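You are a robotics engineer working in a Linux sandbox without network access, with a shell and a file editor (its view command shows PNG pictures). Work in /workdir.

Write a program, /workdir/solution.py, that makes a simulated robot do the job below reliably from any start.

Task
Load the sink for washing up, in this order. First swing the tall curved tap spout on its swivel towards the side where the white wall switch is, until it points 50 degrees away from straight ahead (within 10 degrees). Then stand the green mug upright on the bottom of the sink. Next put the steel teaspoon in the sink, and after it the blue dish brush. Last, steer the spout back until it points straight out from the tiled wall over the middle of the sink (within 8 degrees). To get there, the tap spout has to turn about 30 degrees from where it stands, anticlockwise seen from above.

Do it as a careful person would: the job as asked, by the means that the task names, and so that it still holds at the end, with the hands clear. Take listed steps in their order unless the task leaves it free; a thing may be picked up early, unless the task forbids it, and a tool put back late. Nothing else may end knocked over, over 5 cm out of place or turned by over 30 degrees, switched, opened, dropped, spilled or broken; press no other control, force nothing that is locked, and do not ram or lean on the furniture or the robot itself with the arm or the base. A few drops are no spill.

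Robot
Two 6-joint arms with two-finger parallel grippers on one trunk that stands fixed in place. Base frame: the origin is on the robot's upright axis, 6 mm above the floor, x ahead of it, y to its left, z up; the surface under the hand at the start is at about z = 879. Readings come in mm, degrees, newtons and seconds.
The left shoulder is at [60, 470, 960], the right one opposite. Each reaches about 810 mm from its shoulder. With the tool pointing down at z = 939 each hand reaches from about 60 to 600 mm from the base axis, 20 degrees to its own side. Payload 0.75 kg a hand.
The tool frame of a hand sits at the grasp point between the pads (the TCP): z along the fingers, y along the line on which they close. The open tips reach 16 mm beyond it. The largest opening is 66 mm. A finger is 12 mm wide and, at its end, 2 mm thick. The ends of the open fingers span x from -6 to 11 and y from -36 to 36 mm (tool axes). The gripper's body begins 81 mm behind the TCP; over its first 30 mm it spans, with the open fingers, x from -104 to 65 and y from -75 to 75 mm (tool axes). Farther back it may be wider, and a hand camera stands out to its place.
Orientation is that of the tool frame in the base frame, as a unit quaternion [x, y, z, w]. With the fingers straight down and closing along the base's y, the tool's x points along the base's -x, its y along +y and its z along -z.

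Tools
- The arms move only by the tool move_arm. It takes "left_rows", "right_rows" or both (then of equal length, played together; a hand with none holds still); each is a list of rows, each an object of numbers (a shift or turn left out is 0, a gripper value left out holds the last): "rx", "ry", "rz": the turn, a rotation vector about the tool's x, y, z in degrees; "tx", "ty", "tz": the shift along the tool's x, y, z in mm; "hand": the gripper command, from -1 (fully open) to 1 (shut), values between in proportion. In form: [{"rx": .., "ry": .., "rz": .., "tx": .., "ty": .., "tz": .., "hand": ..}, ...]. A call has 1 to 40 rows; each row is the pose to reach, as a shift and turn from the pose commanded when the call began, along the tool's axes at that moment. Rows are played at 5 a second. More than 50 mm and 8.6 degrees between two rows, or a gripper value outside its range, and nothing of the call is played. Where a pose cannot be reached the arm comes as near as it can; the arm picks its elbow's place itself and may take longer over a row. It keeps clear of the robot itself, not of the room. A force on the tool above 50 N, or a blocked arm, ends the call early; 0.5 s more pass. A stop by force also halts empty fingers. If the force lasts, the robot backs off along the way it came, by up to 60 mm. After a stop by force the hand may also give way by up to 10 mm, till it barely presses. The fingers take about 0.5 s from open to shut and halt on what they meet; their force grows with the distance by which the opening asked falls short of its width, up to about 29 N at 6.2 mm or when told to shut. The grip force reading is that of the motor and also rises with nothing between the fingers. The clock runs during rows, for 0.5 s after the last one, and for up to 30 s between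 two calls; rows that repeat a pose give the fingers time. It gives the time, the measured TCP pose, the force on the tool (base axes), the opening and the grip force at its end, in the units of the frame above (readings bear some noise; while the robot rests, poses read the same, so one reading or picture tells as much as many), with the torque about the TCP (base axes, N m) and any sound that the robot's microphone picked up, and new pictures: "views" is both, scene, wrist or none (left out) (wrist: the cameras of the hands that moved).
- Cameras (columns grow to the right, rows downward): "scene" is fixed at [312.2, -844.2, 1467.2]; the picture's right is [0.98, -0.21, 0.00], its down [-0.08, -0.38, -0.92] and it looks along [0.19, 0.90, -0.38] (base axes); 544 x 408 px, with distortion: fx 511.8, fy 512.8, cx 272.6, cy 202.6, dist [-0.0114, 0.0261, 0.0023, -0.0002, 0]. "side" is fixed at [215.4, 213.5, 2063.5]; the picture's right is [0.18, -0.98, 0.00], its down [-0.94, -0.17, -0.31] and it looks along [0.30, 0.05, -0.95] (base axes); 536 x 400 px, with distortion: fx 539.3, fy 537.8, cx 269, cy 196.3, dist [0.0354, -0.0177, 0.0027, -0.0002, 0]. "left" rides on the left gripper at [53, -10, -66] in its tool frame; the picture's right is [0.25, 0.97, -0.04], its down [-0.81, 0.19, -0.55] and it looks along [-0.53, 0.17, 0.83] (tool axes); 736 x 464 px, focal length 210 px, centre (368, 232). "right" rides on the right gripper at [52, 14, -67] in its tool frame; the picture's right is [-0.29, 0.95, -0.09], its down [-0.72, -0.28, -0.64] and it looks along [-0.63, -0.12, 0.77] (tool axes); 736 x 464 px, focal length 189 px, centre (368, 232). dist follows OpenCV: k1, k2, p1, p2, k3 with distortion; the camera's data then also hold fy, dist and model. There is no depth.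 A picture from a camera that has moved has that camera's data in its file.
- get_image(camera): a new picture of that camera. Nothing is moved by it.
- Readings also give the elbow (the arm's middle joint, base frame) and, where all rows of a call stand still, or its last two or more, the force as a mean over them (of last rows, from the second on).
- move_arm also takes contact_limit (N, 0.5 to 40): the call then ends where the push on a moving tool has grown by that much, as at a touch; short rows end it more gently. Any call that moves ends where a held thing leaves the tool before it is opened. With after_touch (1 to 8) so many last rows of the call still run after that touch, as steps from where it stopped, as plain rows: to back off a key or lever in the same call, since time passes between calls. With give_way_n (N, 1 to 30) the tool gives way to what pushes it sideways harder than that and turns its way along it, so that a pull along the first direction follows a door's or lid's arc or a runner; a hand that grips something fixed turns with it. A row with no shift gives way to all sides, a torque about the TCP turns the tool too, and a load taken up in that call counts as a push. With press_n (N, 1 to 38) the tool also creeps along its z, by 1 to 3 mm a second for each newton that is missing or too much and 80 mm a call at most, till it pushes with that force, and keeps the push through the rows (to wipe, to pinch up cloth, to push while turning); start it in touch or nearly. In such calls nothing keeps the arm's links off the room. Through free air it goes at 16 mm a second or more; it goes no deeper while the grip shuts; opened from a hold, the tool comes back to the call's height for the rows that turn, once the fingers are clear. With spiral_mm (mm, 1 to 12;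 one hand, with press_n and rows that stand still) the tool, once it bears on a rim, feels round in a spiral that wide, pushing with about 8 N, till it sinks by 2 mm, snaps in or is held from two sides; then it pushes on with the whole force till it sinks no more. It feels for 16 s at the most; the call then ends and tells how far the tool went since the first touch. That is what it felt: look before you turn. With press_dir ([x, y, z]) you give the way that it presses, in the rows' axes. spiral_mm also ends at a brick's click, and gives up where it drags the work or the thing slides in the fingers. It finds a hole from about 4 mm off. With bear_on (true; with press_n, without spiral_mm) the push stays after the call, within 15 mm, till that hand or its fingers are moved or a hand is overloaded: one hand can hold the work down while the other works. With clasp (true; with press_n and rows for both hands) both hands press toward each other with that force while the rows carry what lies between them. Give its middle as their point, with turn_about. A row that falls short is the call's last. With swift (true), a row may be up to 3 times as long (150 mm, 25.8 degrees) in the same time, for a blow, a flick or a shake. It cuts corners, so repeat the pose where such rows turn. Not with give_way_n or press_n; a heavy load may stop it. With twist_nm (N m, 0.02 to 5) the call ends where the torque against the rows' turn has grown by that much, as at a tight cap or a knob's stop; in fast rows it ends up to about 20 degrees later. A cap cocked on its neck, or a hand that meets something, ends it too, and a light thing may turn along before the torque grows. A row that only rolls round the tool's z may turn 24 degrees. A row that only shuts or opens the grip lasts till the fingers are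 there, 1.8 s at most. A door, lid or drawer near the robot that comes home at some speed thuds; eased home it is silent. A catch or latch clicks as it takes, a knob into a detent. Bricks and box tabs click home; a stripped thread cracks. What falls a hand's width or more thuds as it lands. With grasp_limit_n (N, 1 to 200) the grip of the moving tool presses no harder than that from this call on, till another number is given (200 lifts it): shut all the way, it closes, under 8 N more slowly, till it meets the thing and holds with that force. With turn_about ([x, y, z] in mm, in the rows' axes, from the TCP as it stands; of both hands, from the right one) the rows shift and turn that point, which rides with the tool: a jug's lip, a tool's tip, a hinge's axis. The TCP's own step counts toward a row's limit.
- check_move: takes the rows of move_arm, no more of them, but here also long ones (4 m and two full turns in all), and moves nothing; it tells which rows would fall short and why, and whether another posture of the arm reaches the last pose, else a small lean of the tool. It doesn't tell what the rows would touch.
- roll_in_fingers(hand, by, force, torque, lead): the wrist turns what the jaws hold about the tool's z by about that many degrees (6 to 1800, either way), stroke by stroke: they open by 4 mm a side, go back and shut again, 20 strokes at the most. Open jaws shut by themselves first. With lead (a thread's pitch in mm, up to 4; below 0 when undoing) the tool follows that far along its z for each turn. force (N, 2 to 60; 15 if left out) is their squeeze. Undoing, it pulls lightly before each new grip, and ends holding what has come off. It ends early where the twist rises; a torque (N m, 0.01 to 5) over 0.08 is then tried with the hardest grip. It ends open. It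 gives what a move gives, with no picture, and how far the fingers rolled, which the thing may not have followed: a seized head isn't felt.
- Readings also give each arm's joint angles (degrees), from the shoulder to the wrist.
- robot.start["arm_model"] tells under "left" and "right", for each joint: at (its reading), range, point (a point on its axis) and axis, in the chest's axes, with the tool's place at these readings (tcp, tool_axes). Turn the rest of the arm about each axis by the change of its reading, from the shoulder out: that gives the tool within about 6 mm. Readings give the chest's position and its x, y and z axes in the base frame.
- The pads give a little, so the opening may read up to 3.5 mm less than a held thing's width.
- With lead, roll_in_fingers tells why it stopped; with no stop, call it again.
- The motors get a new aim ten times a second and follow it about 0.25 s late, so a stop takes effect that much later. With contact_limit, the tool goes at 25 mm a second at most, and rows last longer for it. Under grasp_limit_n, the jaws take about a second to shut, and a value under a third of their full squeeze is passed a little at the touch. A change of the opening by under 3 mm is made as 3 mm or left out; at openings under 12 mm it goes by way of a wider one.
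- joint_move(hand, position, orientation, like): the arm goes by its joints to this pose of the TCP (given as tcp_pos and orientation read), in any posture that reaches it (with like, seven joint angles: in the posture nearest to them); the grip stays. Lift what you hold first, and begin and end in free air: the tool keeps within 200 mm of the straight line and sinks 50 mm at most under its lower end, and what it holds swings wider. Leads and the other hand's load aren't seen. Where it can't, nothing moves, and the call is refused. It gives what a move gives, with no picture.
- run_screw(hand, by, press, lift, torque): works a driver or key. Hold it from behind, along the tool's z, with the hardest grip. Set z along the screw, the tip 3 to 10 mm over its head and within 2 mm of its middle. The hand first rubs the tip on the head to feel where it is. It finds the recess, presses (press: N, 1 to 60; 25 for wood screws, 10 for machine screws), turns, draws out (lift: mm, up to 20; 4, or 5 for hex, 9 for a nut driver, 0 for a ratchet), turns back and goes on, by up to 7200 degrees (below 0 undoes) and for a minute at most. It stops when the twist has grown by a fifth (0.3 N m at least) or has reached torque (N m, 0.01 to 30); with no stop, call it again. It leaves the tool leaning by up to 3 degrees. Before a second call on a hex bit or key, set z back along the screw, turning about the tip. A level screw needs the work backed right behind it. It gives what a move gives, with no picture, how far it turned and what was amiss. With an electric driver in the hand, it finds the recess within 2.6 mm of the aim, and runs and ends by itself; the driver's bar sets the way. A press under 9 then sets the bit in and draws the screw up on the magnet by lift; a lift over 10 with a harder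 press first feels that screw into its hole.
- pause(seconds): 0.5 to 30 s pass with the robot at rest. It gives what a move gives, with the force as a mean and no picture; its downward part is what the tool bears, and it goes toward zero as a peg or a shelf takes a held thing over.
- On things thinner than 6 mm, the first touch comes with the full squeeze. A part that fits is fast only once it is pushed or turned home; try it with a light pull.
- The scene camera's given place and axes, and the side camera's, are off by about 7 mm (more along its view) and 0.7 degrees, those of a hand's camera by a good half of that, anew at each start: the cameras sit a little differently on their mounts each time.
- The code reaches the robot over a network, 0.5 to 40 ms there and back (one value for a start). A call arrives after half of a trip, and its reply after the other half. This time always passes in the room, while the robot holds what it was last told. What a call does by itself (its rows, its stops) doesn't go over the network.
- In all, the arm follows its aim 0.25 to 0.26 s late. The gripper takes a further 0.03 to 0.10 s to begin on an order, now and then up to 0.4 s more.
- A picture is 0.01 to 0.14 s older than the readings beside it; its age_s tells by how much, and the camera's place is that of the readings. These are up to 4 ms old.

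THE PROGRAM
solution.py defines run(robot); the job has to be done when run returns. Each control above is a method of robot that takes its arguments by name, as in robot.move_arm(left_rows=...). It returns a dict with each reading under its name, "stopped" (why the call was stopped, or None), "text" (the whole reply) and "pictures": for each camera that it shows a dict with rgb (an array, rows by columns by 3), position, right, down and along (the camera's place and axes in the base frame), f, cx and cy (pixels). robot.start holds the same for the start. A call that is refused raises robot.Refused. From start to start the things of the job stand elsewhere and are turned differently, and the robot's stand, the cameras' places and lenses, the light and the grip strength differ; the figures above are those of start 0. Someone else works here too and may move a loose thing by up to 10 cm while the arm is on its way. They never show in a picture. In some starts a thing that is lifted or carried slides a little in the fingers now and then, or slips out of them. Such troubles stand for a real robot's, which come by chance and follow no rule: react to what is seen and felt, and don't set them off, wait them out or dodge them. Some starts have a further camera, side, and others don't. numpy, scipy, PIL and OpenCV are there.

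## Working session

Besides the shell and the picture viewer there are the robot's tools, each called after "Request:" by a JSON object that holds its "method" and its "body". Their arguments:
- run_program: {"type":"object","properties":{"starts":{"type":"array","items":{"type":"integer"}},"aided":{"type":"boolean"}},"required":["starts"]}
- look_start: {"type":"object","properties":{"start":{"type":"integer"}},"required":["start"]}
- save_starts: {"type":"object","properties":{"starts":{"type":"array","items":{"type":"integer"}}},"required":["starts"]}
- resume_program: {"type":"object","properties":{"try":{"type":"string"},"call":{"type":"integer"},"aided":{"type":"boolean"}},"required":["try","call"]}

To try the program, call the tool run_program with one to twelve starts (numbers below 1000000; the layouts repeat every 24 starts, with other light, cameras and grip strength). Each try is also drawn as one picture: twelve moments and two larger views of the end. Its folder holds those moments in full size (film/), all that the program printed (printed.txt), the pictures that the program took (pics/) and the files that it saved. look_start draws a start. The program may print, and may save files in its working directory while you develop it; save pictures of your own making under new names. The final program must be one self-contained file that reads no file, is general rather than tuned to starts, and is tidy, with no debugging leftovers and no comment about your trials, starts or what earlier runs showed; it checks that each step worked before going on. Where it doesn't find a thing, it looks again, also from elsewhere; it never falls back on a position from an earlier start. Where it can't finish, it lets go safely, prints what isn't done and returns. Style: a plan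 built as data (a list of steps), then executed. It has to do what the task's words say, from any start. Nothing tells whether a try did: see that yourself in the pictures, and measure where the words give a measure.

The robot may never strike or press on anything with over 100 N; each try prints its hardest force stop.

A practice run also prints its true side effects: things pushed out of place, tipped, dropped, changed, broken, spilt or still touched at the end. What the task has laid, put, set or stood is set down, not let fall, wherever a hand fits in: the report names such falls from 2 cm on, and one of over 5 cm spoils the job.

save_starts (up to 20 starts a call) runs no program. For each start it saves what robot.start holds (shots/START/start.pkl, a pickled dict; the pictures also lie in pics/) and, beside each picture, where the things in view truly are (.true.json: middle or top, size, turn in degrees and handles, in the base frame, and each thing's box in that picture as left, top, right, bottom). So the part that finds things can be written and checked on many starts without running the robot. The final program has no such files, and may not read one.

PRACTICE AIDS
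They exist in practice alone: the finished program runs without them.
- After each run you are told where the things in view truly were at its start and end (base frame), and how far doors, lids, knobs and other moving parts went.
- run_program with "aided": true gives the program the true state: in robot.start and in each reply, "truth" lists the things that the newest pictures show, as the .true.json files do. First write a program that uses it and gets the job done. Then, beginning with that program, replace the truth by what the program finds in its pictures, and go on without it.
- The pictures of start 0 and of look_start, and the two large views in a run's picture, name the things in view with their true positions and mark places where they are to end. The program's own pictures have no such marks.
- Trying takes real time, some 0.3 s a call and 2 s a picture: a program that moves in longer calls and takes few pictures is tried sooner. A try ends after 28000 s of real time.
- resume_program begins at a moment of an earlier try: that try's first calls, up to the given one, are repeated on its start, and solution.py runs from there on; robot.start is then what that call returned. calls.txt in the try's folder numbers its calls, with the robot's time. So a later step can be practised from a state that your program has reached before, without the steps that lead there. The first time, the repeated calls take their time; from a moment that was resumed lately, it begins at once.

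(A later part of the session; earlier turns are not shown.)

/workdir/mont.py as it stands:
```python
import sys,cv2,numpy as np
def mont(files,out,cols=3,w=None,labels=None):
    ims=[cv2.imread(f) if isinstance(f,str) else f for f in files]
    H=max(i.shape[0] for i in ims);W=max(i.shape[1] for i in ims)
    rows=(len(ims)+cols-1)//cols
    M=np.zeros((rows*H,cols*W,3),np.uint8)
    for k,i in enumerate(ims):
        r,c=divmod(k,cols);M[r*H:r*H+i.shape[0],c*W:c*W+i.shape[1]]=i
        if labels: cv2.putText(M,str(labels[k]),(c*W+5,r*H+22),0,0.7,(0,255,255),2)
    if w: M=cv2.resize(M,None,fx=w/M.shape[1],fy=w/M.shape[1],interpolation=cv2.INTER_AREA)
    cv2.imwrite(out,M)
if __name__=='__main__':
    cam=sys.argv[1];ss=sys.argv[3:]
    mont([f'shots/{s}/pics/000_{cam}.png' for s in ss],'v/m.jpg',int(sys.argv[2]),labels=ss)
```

View /workdir/v/m1.jpg

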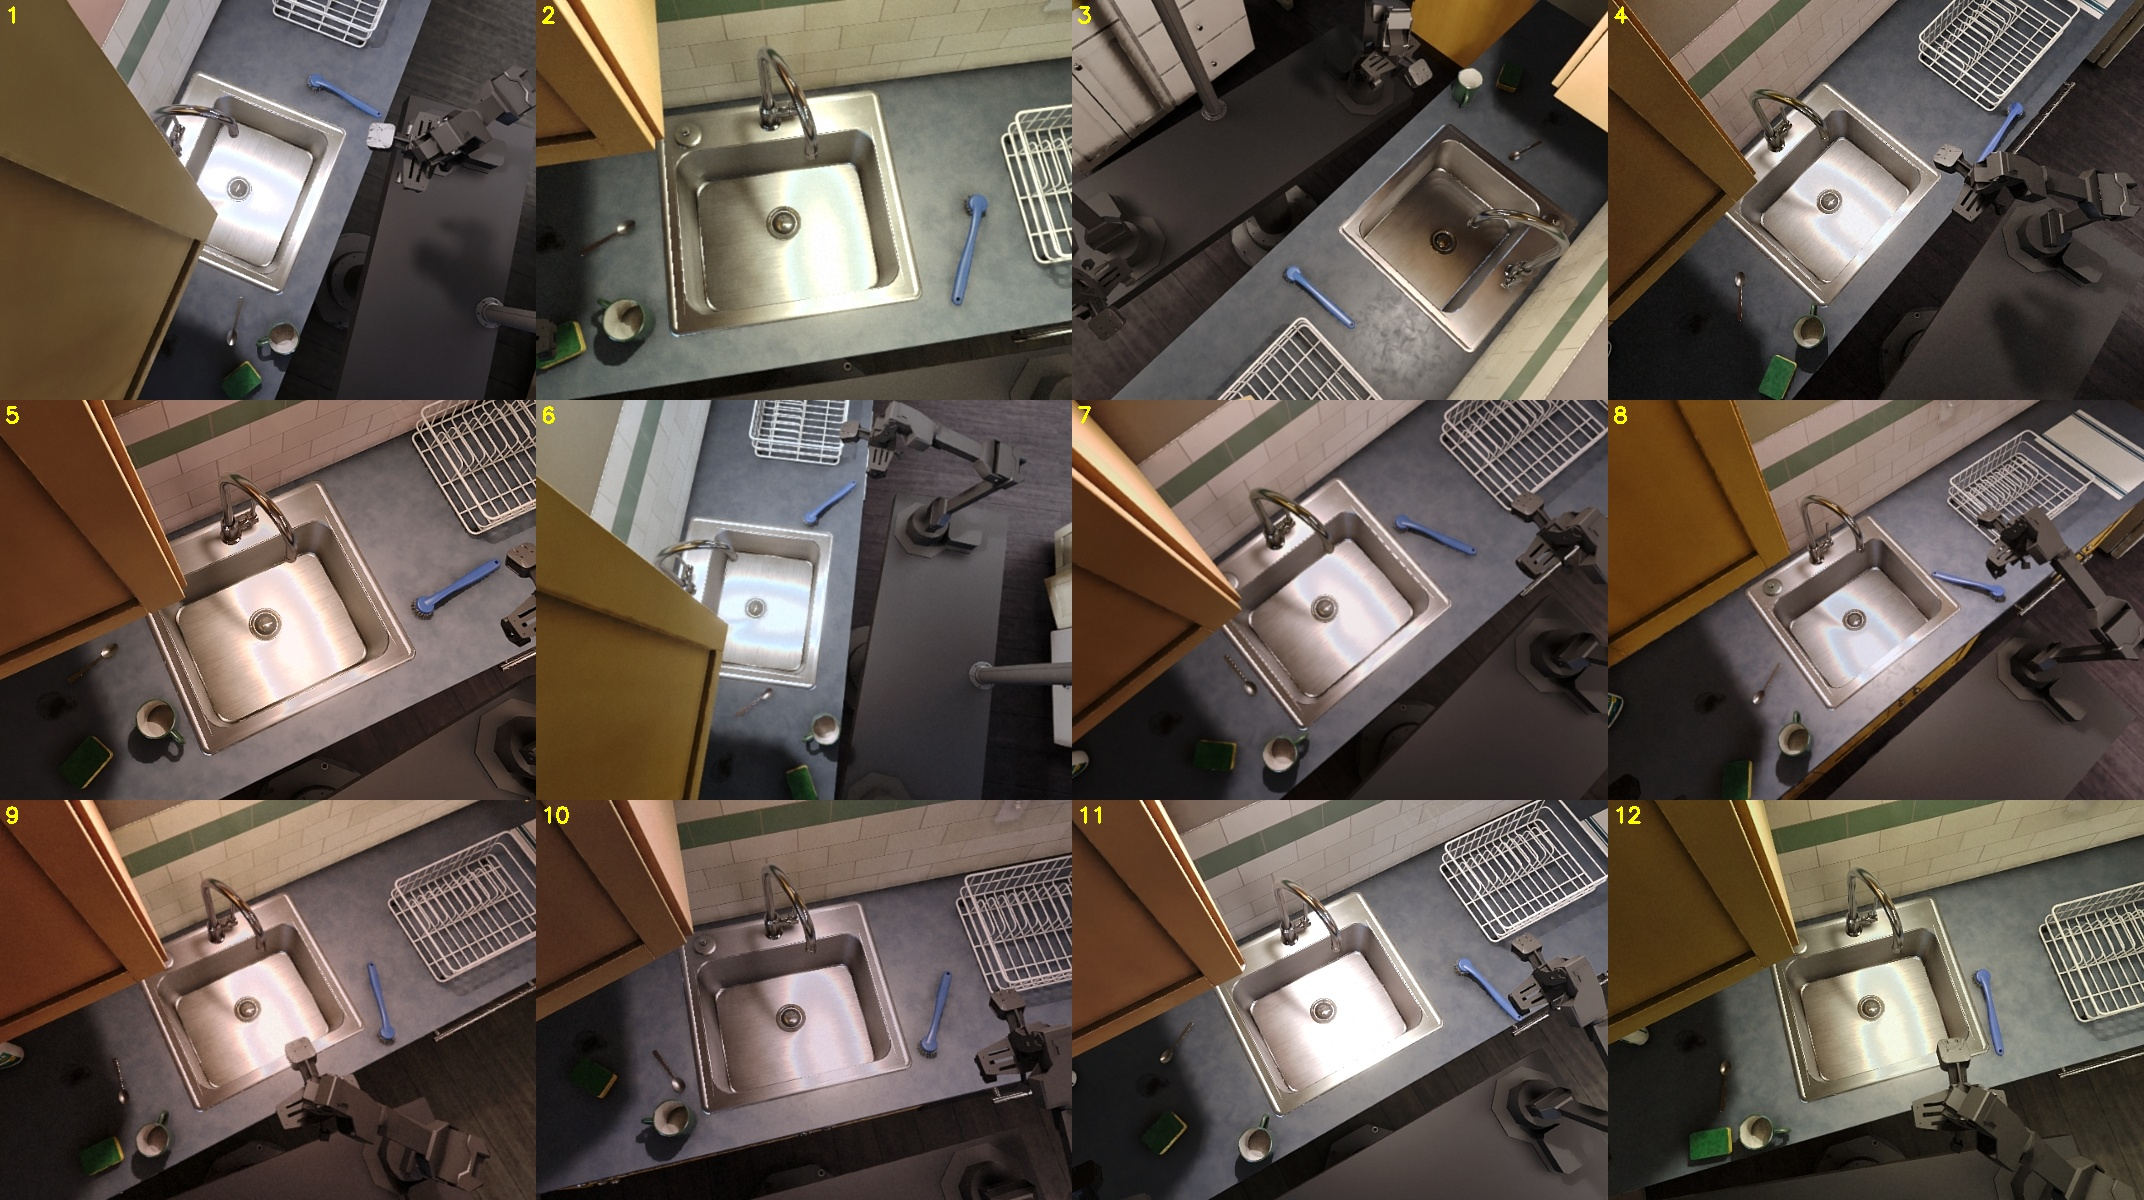

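View /workdir/v/m.jpg

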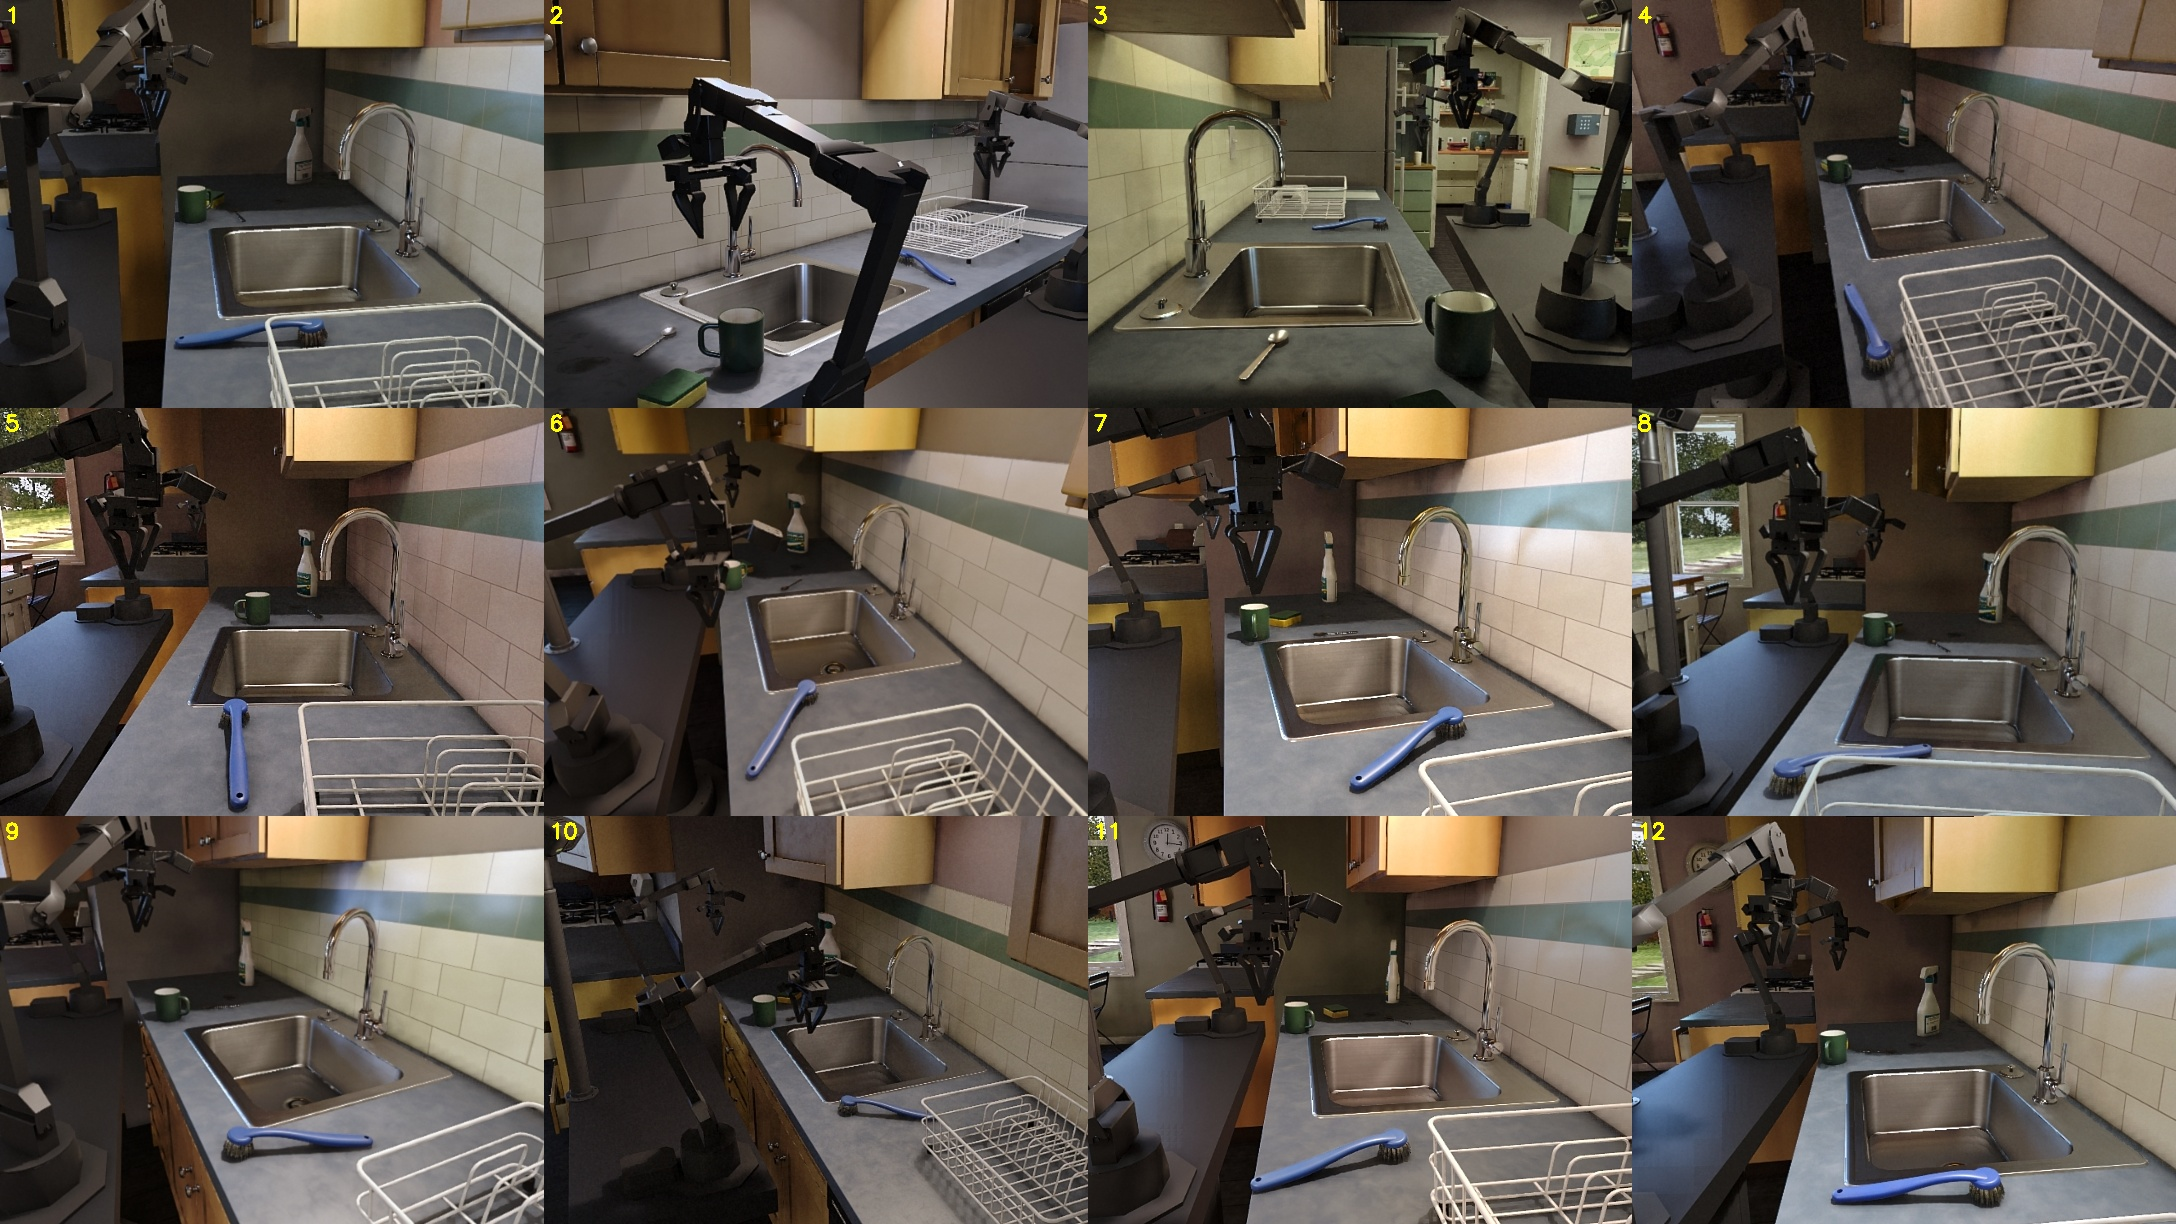

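```bash
cd /workdir; python3 mont.py left 3 1 2 3 5 14 19; cp v/m.jpg v/m1.jpg; python3 mont.py side 4 13 14 15 16 17 18 19 20 21 22 23 24; python3 - <<'E'
import pickle,numpy as np
from scipy.spatial.transform import Rotation as R
np.set_printoptions(precision=2,suppress=True)
for s in range(0,14):
    st=pickle.load(open(f'shots/{s}/start.pkl','rb'))
    for h in('left','right'):
        p=st['pictures'][h];Rt=R.from_quat(st[h+'_orientation']).as_matrix()
        print(s,h,Rt.T@(p['position']-st[h+'_tcp_pos']),Rt.T@p['right'],Rt.T@p['along'],p['f'],p['rgb'].shape,p.get('dist'))
print([(s,[ (st['pictures'][c]['rgb'].shape[:2],st['pictures'][c].get('model')) for c in ('scene','side')]) for s in range(0,40,4) for st in [pickle.load(open(f'shots/{s}/start.pkl','rb'))]])
E
```

```text
0 left [ 52.9  -10.5  -67.35] [ 0.25  0.97 -0.04] [-0.53  0.17  0.83] 210.5 (464, 736, 3) None
0 right [ 50.73  14.97 -66.43] [-0.29  0.95 -0.09] [-0.63 -0.12  0.77] 189.3 (464, 736, 3) None
1 left [ 50.56 -19.16 -69.94] [ 0.32  0.95 -0.02] [-0.59  0.22  0.78] 209.8 (464, 736, 3) None
1 right [ 46.3   16.2  -65.91] [-0.23  0.97 -0.01] [-0.62 -0.14  0.77] 192.6 (464, 736, 3) None
2 left [ 44.41 -18.4  -68.23] [0.24 0.97 0.  ] [-0.63  0.16  0.76] 220.8 (464, 736, 3) None
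2 right [ 46.51   6.88 -65.34] [-0.26  0.96  0.06] [-0.53 -0.19  0.83] 181.8 (464, 736, 3) None
3 left [ 51.48 -19.22 -70.27] [ 0.15  0.99 -0.03] [-0.64  0.12  0.76] 221.8 (464, 736, 3) None
3 right [ 46.17   7.19 -65.65] [-0.25  0.97  0.01] [-0.51 -0.14  0.85] 182.9 (464, 736, 3) None
4 left [ 52.02 -10.04 -67.87] [ 0.27  0.96 -0.07] [-0.55  0.21  0.81] 208.6 (464, 736, 3) None
4 right [ 49.38  16.5  -69.47] [-0.18  0.98  0.01] [-0.58 -0.11  0.81] 200.0 (464, 736, 3) None
5 left [ 50.43 -11.14 -72.08] [0.3  0.95 0.08] [-0.53  0.1   0.84] 194.7 (464, 736, 3) None
5 right [ 48.36  16.76 -66.05] [-0.19  0.98  0.08] [-0.53 -0.17  0.83] 199.9 (464, 736, 3) None
6 left [ 55.17 -13.26 -71.19] [0.22 0.97 0.06] [-0.56  0.08  0.83] 196.9 (464, 736, 3) None
6 right [ 48.14   9.54 -69.99] [-0.26  0.97 -0.04] [-0.63 -0.14  0.76] 209.3 (464, 736, 3) None
7 left [ 49.57  -9.5  -68.71] [ 0.26  0.96 -0.07] [-0.59  0.22  0.78] 193.6 (464, 736, 3) None
7 right [ 51.2   15.93 -66.86] [-0.29  0.96 -0.06] [-0.52 -0.1   0.85] 227.8 (464, 736, 3) None
8 left [ 49.76  -8.97 -67.12] [0.24 0.97 0.07] [-0.64  0.11  0.76] 222.1 (464, 736, 3) None
8 right [ 45.71  14.09 -67.24] [-0.26  0.97  0.05] [-0.59 -0.19  0.78] 202.8 (464, 736, 3) None
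9 left [ 51.04  -8.8  -67.79] [ 0.23  0.97 -0.  ] [-0.62  0.15  0.77] 205.0 (464, 736, 3) None
9 right [ 51.56  17.21 -65.  ] [-0.24  0.97  0.06] [-0.6  -0.2   0.77] 206.9 (464, 736, 3) None
10 left [ 52.24 -19.8  -72.78] [ 0.21  0.98 -0.07] [-0.55  0.17  0.82] 190.3 (464, 736, 3) None
10 right [ 51.87  14.46 -69.02] [-0.22  0.97  0.02] [-0.54 -0.14  0.83] 198.1 (464, 736, 3) None
11 left [ 54.57 -20.25 -71.81] [ 0.16  0.99 -0.01] [-0.61  0.11  0.79] 219.6 (464, 736, 3) None
11 right [ 50.98  21.43 -66.95] [-0.2   0.98 -0.04] [-0.63 -0.1   0.77] 219.1 (464, 736, 3) None
12 left [ 45.93  -7.87 -68.54] [ 0.17  0.99 -0.  ] [-0.62  0.11  0.78] 209.1 (464, 736, 3) None
12 right [ 49.56  14.24 -70.42] [-0.22  0.98  0.02] [-0.62 -0.15  0.77] 202.2 (464, 736, 3) None
13 left [ 47.33 -19.81 -69.13] [ 0.24  0.97 -0.05] [-0.61  0.2   0.77] 202.2 (464, 736, 3) None
13 right [ 45.1   10.9  -66.96] [-0.27  0.96  0.04] [-0.61 -0.21  0.76] 206.4 (464, 736, 3) None
[(0, [((408, 544), 'radial'), ((400, 536), 'radial')]), (4, [((408, 544), 'radial'), ((400, 536), 'radial')]), (8, [((408, 544), 'radial'), ((400, 536), 'radial')]), (12, [((408, 544), 'radial'), ((400, 536), 'radial')]), (16, [((408, 544), 'radial'), ((400, 536), 'radial')]), (20, [((408, 544), 'radial'), ((400, 536), 'radial')]), (24, [((408, 544), 'radial'), ((400, 536), 'radial')]), (28, [((408, 544), 'radial'), ((400, 536), 'radial')]), (32, [((408, 544), 'radial'), ((400, 536), 'radial')]), (36, [((408, 544), 'radial'), ((400, 536), 'radial')])]
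```

View /workdir/v/m1.jpg

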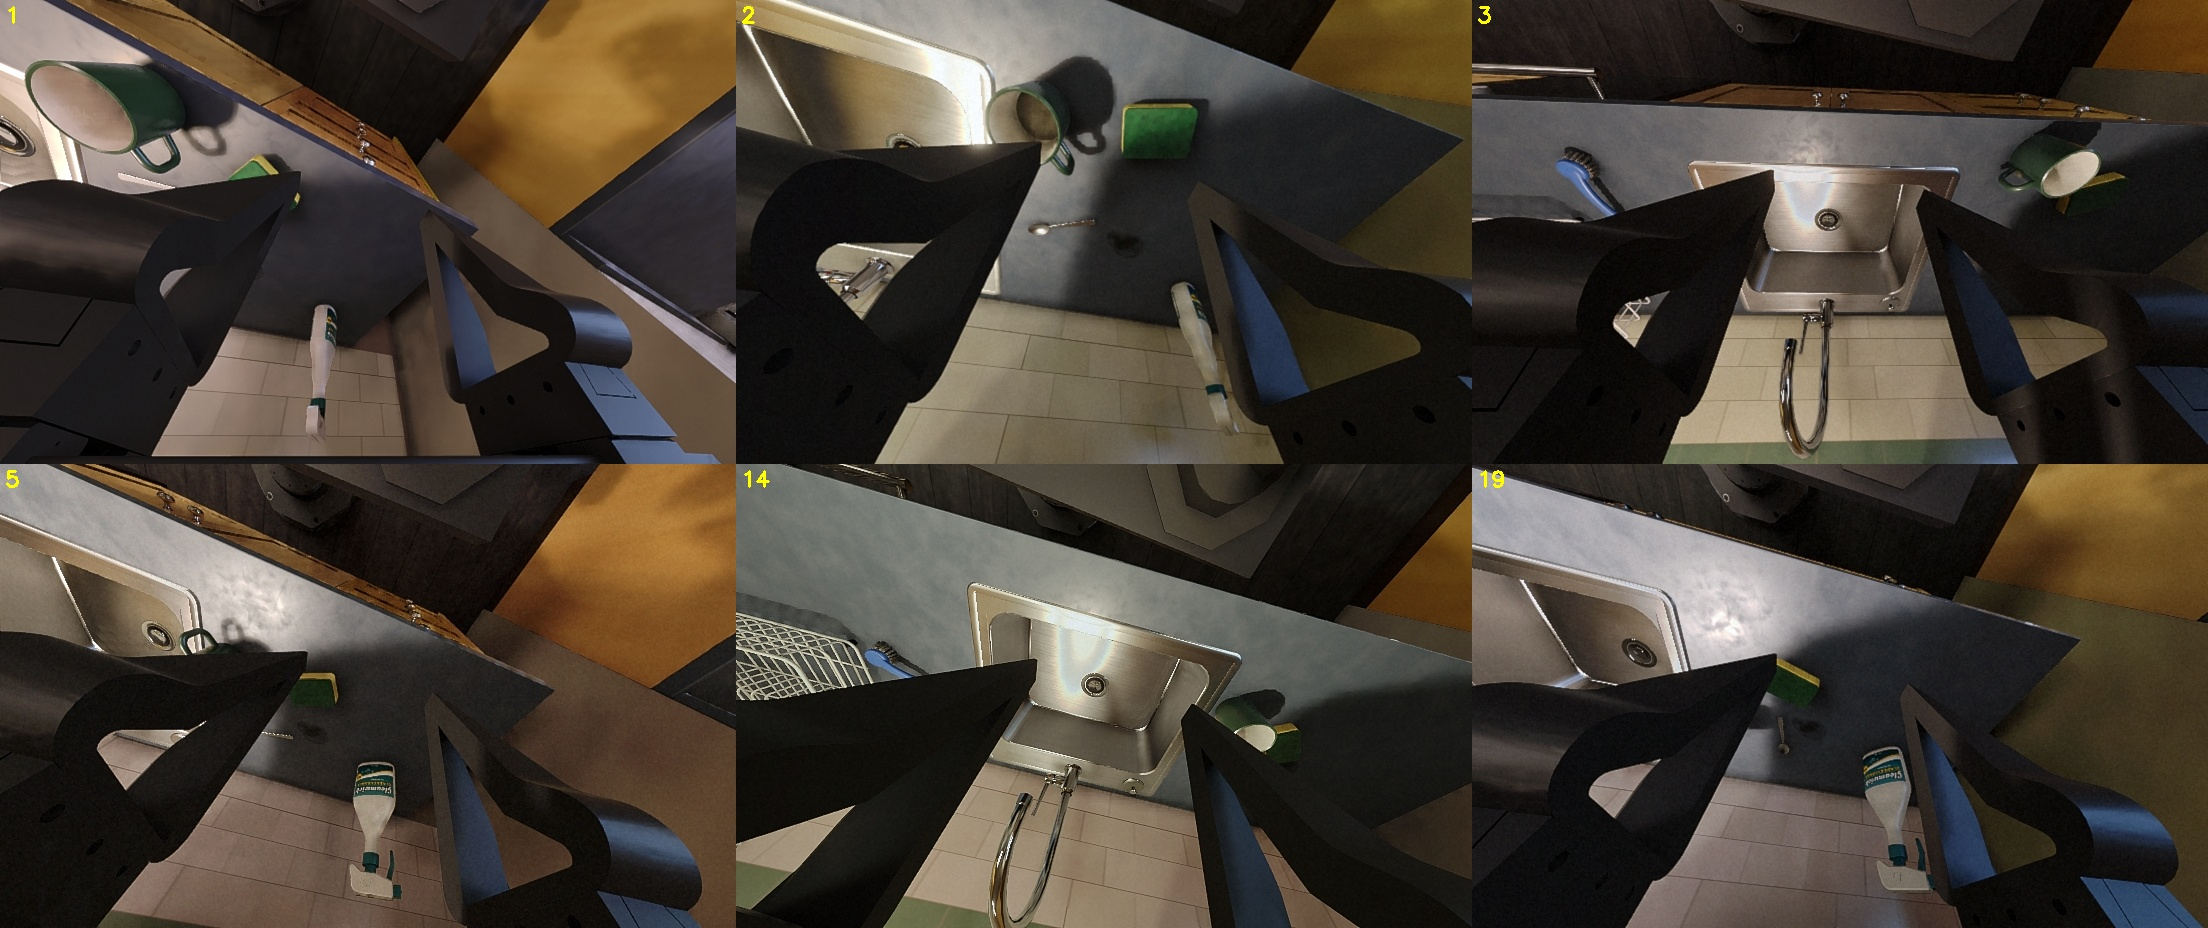

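View /workdir/v/m.jpg

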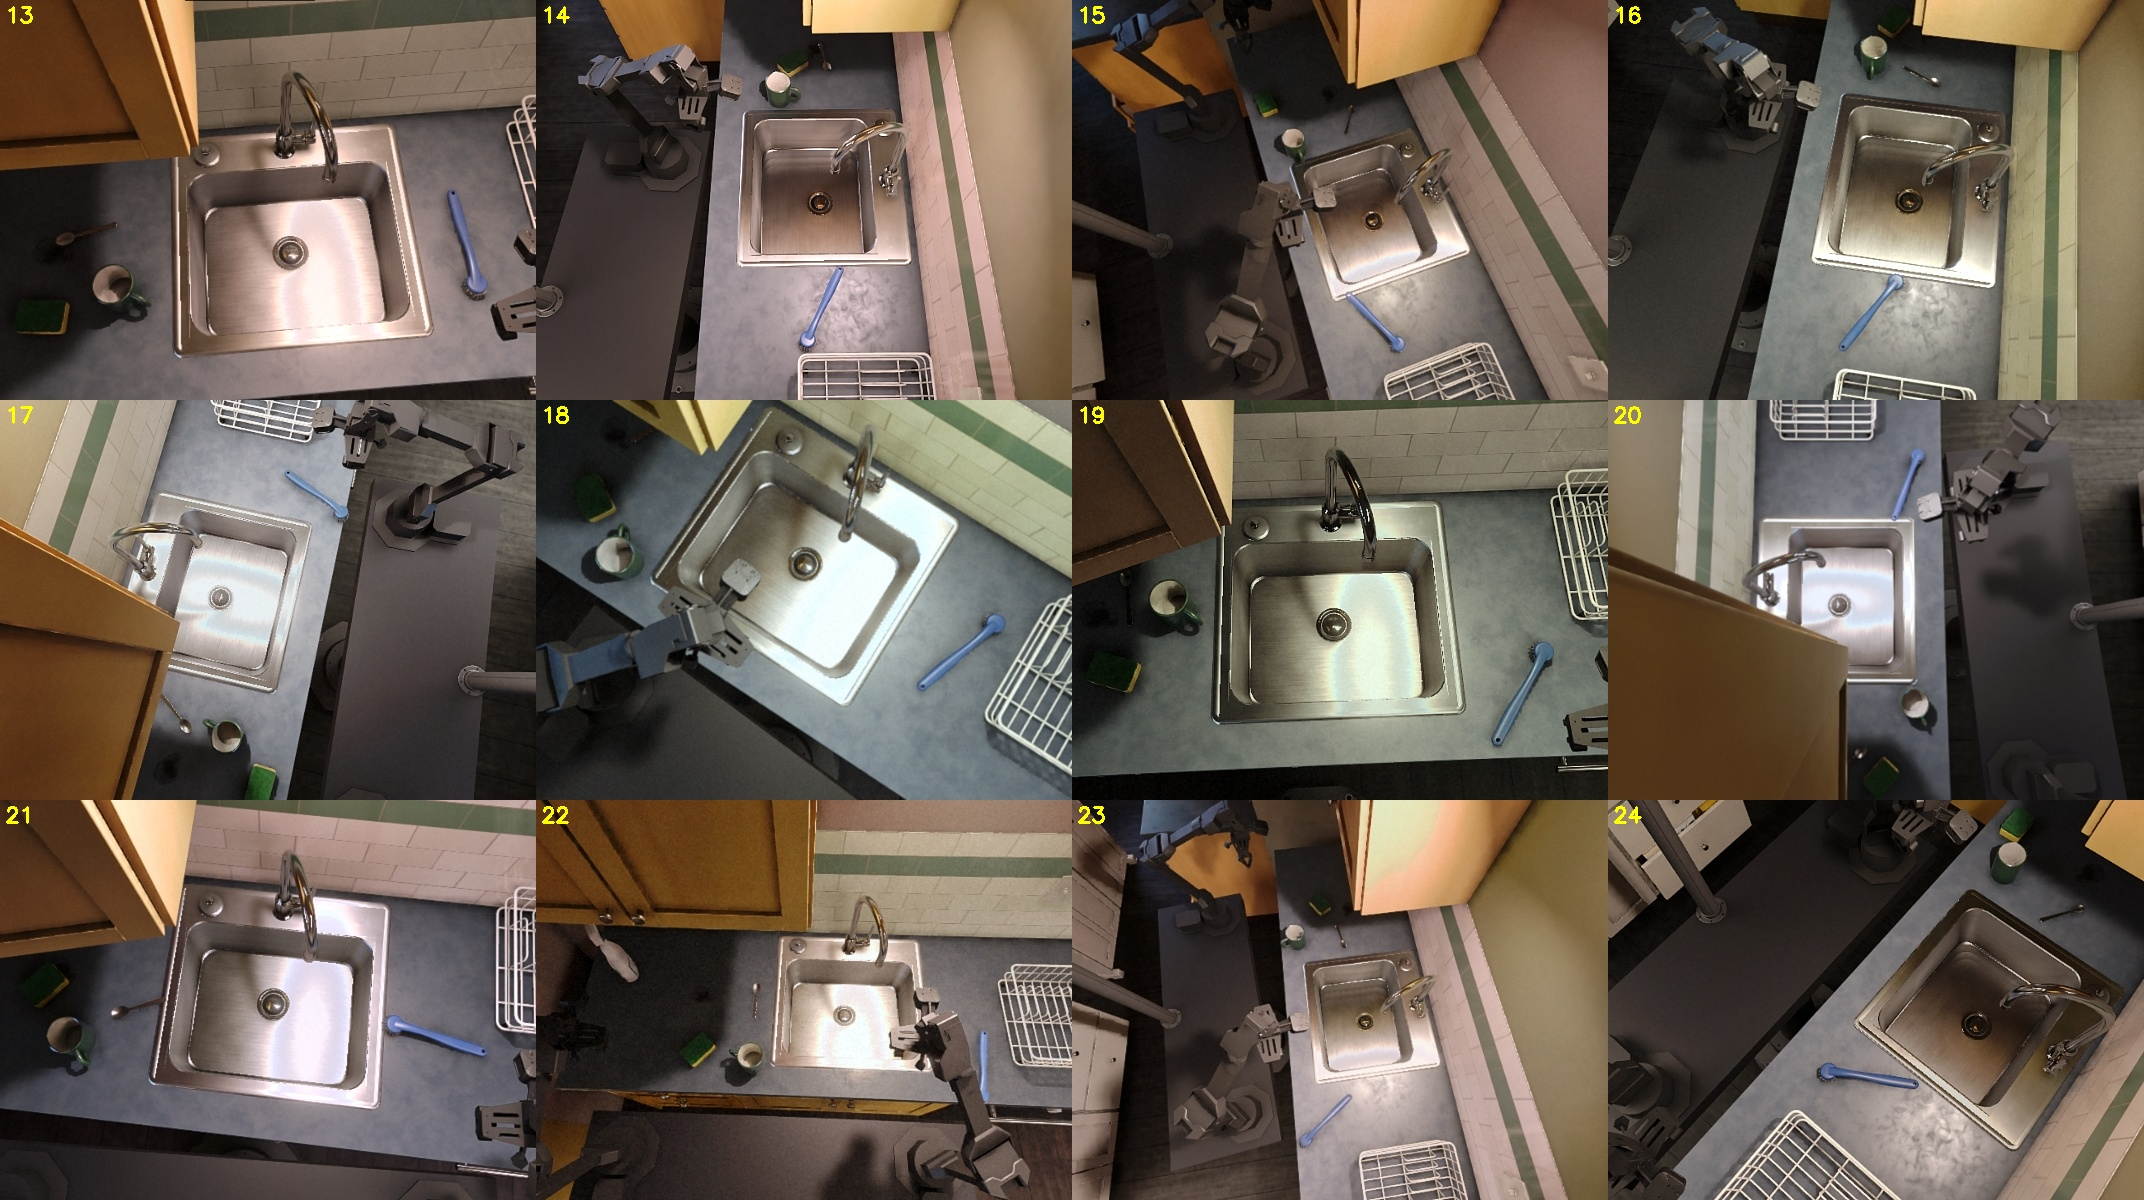

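```bash
cd /workdir; cat > solution.py <<'E'
import numpy as np, os, time
def show(tag,r):
    print('---',tag); print(r['text']); print([k for k in r if not k.startswith(('left_','right_'))])
def run(robot):
    print(os.getcwd(), [a for a in dir(robot) if not a.startswith('_')])
    r=robot.move_arm(right_rows=[{}]); show('still',r)
    r=robot.check_move(right_rows=[{'tx':-100},{'tx':-400},{'tx':-800}]); show('check',r)
    r=robot.check_move(right_rows=[{'tx':-10}]); show('check',r)
    r=robot.joint_move(hand='right',position=[330,-250,1100],orientation=[0,1,0,0]); print(r['text'][:200], r['right_tcp_pos'],r['right_orientation'],r['t'])
    r=robot.move_arm(right_rows=[{'tz':40*i} for i in range(1,5)],views='wrist'); print(r['right_tcp_pos'],r['right_force'],r['t'],list(r['pictures']))
    r=robot.move_arm(right_rows=[{'tz':5*i} for i in range(1,16)],contact_limit=5); show('touch',r)
    r=robot.move_arm(right_rows=[{},{}]); print(r['right_tcp_pos'],r['right_force'],r['t'])
    r=robot.move_arm(right_rows=[{'tz':-25},{'tz':-50}]); print(r['right_tcp_pos'],r['right_force'],r['t'])
    r=robot.move_arm(right_rows=[{'hand':1}]); print(r['right_tcp_pos'],r['right_gripper_width'],r['right_grasp_force'],r['t'])
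    r=robot.get_image(camera='right'); show('img',r)
    for h in (0.5,0,-0.5):
        r=robot.move_arm(right_rows=[{'hand':h}],views='wrist'); print(h,r['right_tcp_pos'],r['right_gripper_width'],r['right_grasp_force'],r['t'])
E
```

```text
(no output)
```

Request:
{"method": "run_program", "body": {"starts": [0], "aided": true}}

```text
start 0: the program ran to its end; ended at 12 s after 13 calls; force stops 0; side effects: none; picture: runs/003_start0/film.png
truly, at the start (base frame, mm): tap spout middle [732.0, 227.0, 1151.0], turned to 20.0 degrees (shut 0.0, open 60.0); mug middle [397.0, 636.0, 925.0], turned 106.0 degrees; sink bowl inside top [570.0, 254.0, 709.0], turned -90.0 degrees; teaspoon middle [601.0, 611.0, 883.0], turned -33.0 degrees; dish brush middle [472.0, -98.0, 899.0], turned -148.0 degrees; dish rack middle [562.0, -470.0, 942.0], turned -90.0 degrees
truly, at the end (base frame, mm): tap spout middle [732.0, 227.0, 1151.0], turned to 20.0 degrees (shut 0.0, open 60.0); mug middle [397.0, 636.0, 925.0], turned 106.0 degrees; sink bowl inside top [570.0, 254.0, 709.0], turned -90.0 degrees; teaspoon middle [601.0, 611.0, 883.0], turned -33.0 degrees; dish brush middle [472.0, -98.0, 899.0], turned -148.0 degrees; dish rack middle [562.0, -470.0, 942.0], turned -90.0 degrees
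truly, parts that move: tap spout turns from 0 (shut) to 60 (open) degrees: 20 at the start, 20 to 20 on the way, 20 at the end
asp_force: 0.2
right_joint angles: [0.0, -19.3, 0.0, 91.0, -0.1, 108.9, 0.1]
right_elbow: [17.0, -470.0, 1263.0]
right joints allow a turn about the tool's z of: [170.0, -170.0]
chest position: [-0.0, -0.0, 959.9]
chest axes: [[1.0, 0.0, 0.0], [0.0, 1.0, 0.0], [0.0, 0.0, 1.0]]
['stopped', 'text', 't', "right joints allow a turn about the tool's z of", 'chest position', 'chest axes', 'truth', 'pictures']
--- check
right hand would fall short: row 2, 3 (row 2: joint 5 at its end (1 is at the shoulder); short by 183.0 mm and 0.0 degrees; no clear posture reaches the last pose from here)
['stopped', 'text', 'right hand would fall short', 'truth', 'pictures']
--- check
every row is in reach
['stopped', 'text', 'every row is in reach', 'truth', 'pictures']
t: 2.3
left_tcp_pos: [258.9, 329.8, 1221.2]
left_orientation: [-0.002, 1.0, 0.002, -0.004]
left_force: [-1.6, -0.4, -2.3]
left_wrist_torque: [0.02, -0.12, 0.09]
left_gripper_width: 65.9
left_grasp_for [328.4, -253.0, 1095.3] [0.001, 1.0, -0.005, -0.007] 2.3
[327.5, -251.6, 942.2] [2.4, 1.2, 6.9] 3.6 ['right']
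--- touch
t: 5.8
left_tcp_pos: [258.9, 329.8, 1221.2]
left_orientation: [-0.002, 1.0, 0.002, -0.004]
left_force: [-1.4, -0.3, -3.1]
left_wrist_torque: [0.04, -0.11, 0.08]
left_gripper_width: 65.9
left_grasp_force: 0.0
left_joint angles: [35.1, -13.4, 0.0, 72.2, 0.2, 121.7, 35.3]
left_elbow: [51.2, 477.0, 1265.8]
right_tcp_pos: [329.9, -251.0, 912.3]
right_orientation: [-0.003, 1.0, -0.001, 0.003]
right_force: [-0.5, -2.1, -2.4]
right_wrist_torque: [0.23, -0.5, -0.07]
right_gripper_width: 65.9
right_grasp_force: 0.0
right_joint angles: [39.2, 4.4, 0.0, 113.9, -0.3, 61.4, 39.0]
right_elbow: [124.1, -418.0, 1254.8]
right joints allow a turn about the tool's z of: [130.0, -210.0]
chest position: [-0.0, -0.0, 959.9]
chest axes: [[1.0, 0.0, 0.0], [0.0, 1.0, -0.0001], [0.0, 0.0001, 1.0]]
stopped in row 8 (right hand): the force on the tool changed by as much as was asked; the commanded pose now lies on the row's line, as far along as the tool got
['stopped', 'text', 't', "right joints allow a turn about the tool's z of", 'chest position', 'chest axes', 'stopped in row 8 (right hand)', 'truth', 'pictures']
[327.7, -252.4, 913.6] [-6.7, -5.7, -1.9] 6.7
[326.3, -252.9, 951.5] [0.0, -1.6, -9.4] 7.6
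[326.3, -252.8, 952.4] 0.0 22.8 8.7
--- img
taken
['stopped', 'text', 'taken', 'truth', 'pictures']
0.5 [326.3, -252.8, 952.4] 15.9 0.1 9.7
0 [326.3, -252.8, 952.4] 32.9 0.1 10.6
-0.5 [326.3, -252.8, 952.4] 48.9 0.0 11.5
```

```bash
cd /workdir; ls -R runs/003_start0 | head -50; head -3 runs/003_start0/printed.txt; cat runs/003_start0/calls.txt | cut -c1-200; cat runs/003_start0/pics/*right.json | head -c 600; python3 -c "
from mont import *
import glob
f=sorted(glob.glob('runs/003_start0/pics/*right.png'));print(f)
mont(f[-4:],'v/m.jpg',2)"
```

```text
runs/003_start0:
calls.txt
film
film.png
pics
printed.txt
solution.py

runs/003_start0/film:
00_0s.png
01_0s.png
02_6s.png
03_6s.png
04_6s.png
05_6s.png
06_12s.png
07_12s.png
08_12s.png
09_12s.png
10_12s.png
11_12s.png

runs/003_start0/pics:
000_left.json
000_left.png
000_right.json
000_right.png
000_scene.json
000_scene.png
000_side.json
000_side.png
005_right.json
005_right.png
011_right.json
011_right.png
012_right.json
012_right.png
013_right.json
013_right.png
014_right.json
014_right.png
/workdir/runs/003_start0 ['Refused', 'start']
--- still
t: 0.8
1 0.8 s move_arm
2 0.8 s check_move
3 0.8 s check_move
4 2.3 s joint_move
5 3.6 s move_arm
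6 5.8 s move_arm
7 6.7 s move_arm
8 7.6 s move_arm
9 8.7 s move_arm
10 8.7 s get_image
11 9.7 s move_arm
12 10.6 s move_arm
13 11.5 s move_arm
{"position": [249.9, -454.9, 1224.1], "right": [0.2947, 0.9521, 0.0819], "down": [0.727, -0.279, 0.6273], "along": [0.6202, -0.1253, -0.7744], "f": 189.3, "cx": 368.0, "cy": 232.0, "age_s": 0.023}{"position": [277.0, -236.6, 1008.7], "right": [0.2918, 0.9525, 0.0872], "down": [0.7213, -0.2791, 0.6339], "along": [0.6281, -0.1221, -0.7685], "f": 189.3, "cx": 368.0, "cy": 232.0, "age_s": 0.021}{"position": [277.9, -236.2, 1020.1], "right": [0.2941, 0.9544, 0.0497], "down": [0.742, -0.2607, 0.6177], "along": [0.6025, -0.1448, -0.7849], "f": 189.3, "cx": 368.0, "cy": 232.0, "age_s": 0.015}{"positio['runs/003_start0/pics/000_right.png', 'runs/003_start0/pics/005_right.png', 'runs/003_start0/pics/011_right.png', 'runs/003_start0/pics/012_right.png', 'runs/003_start0/pics/013_right.png', 'runs/003_start0/pics/014_right.png']
```

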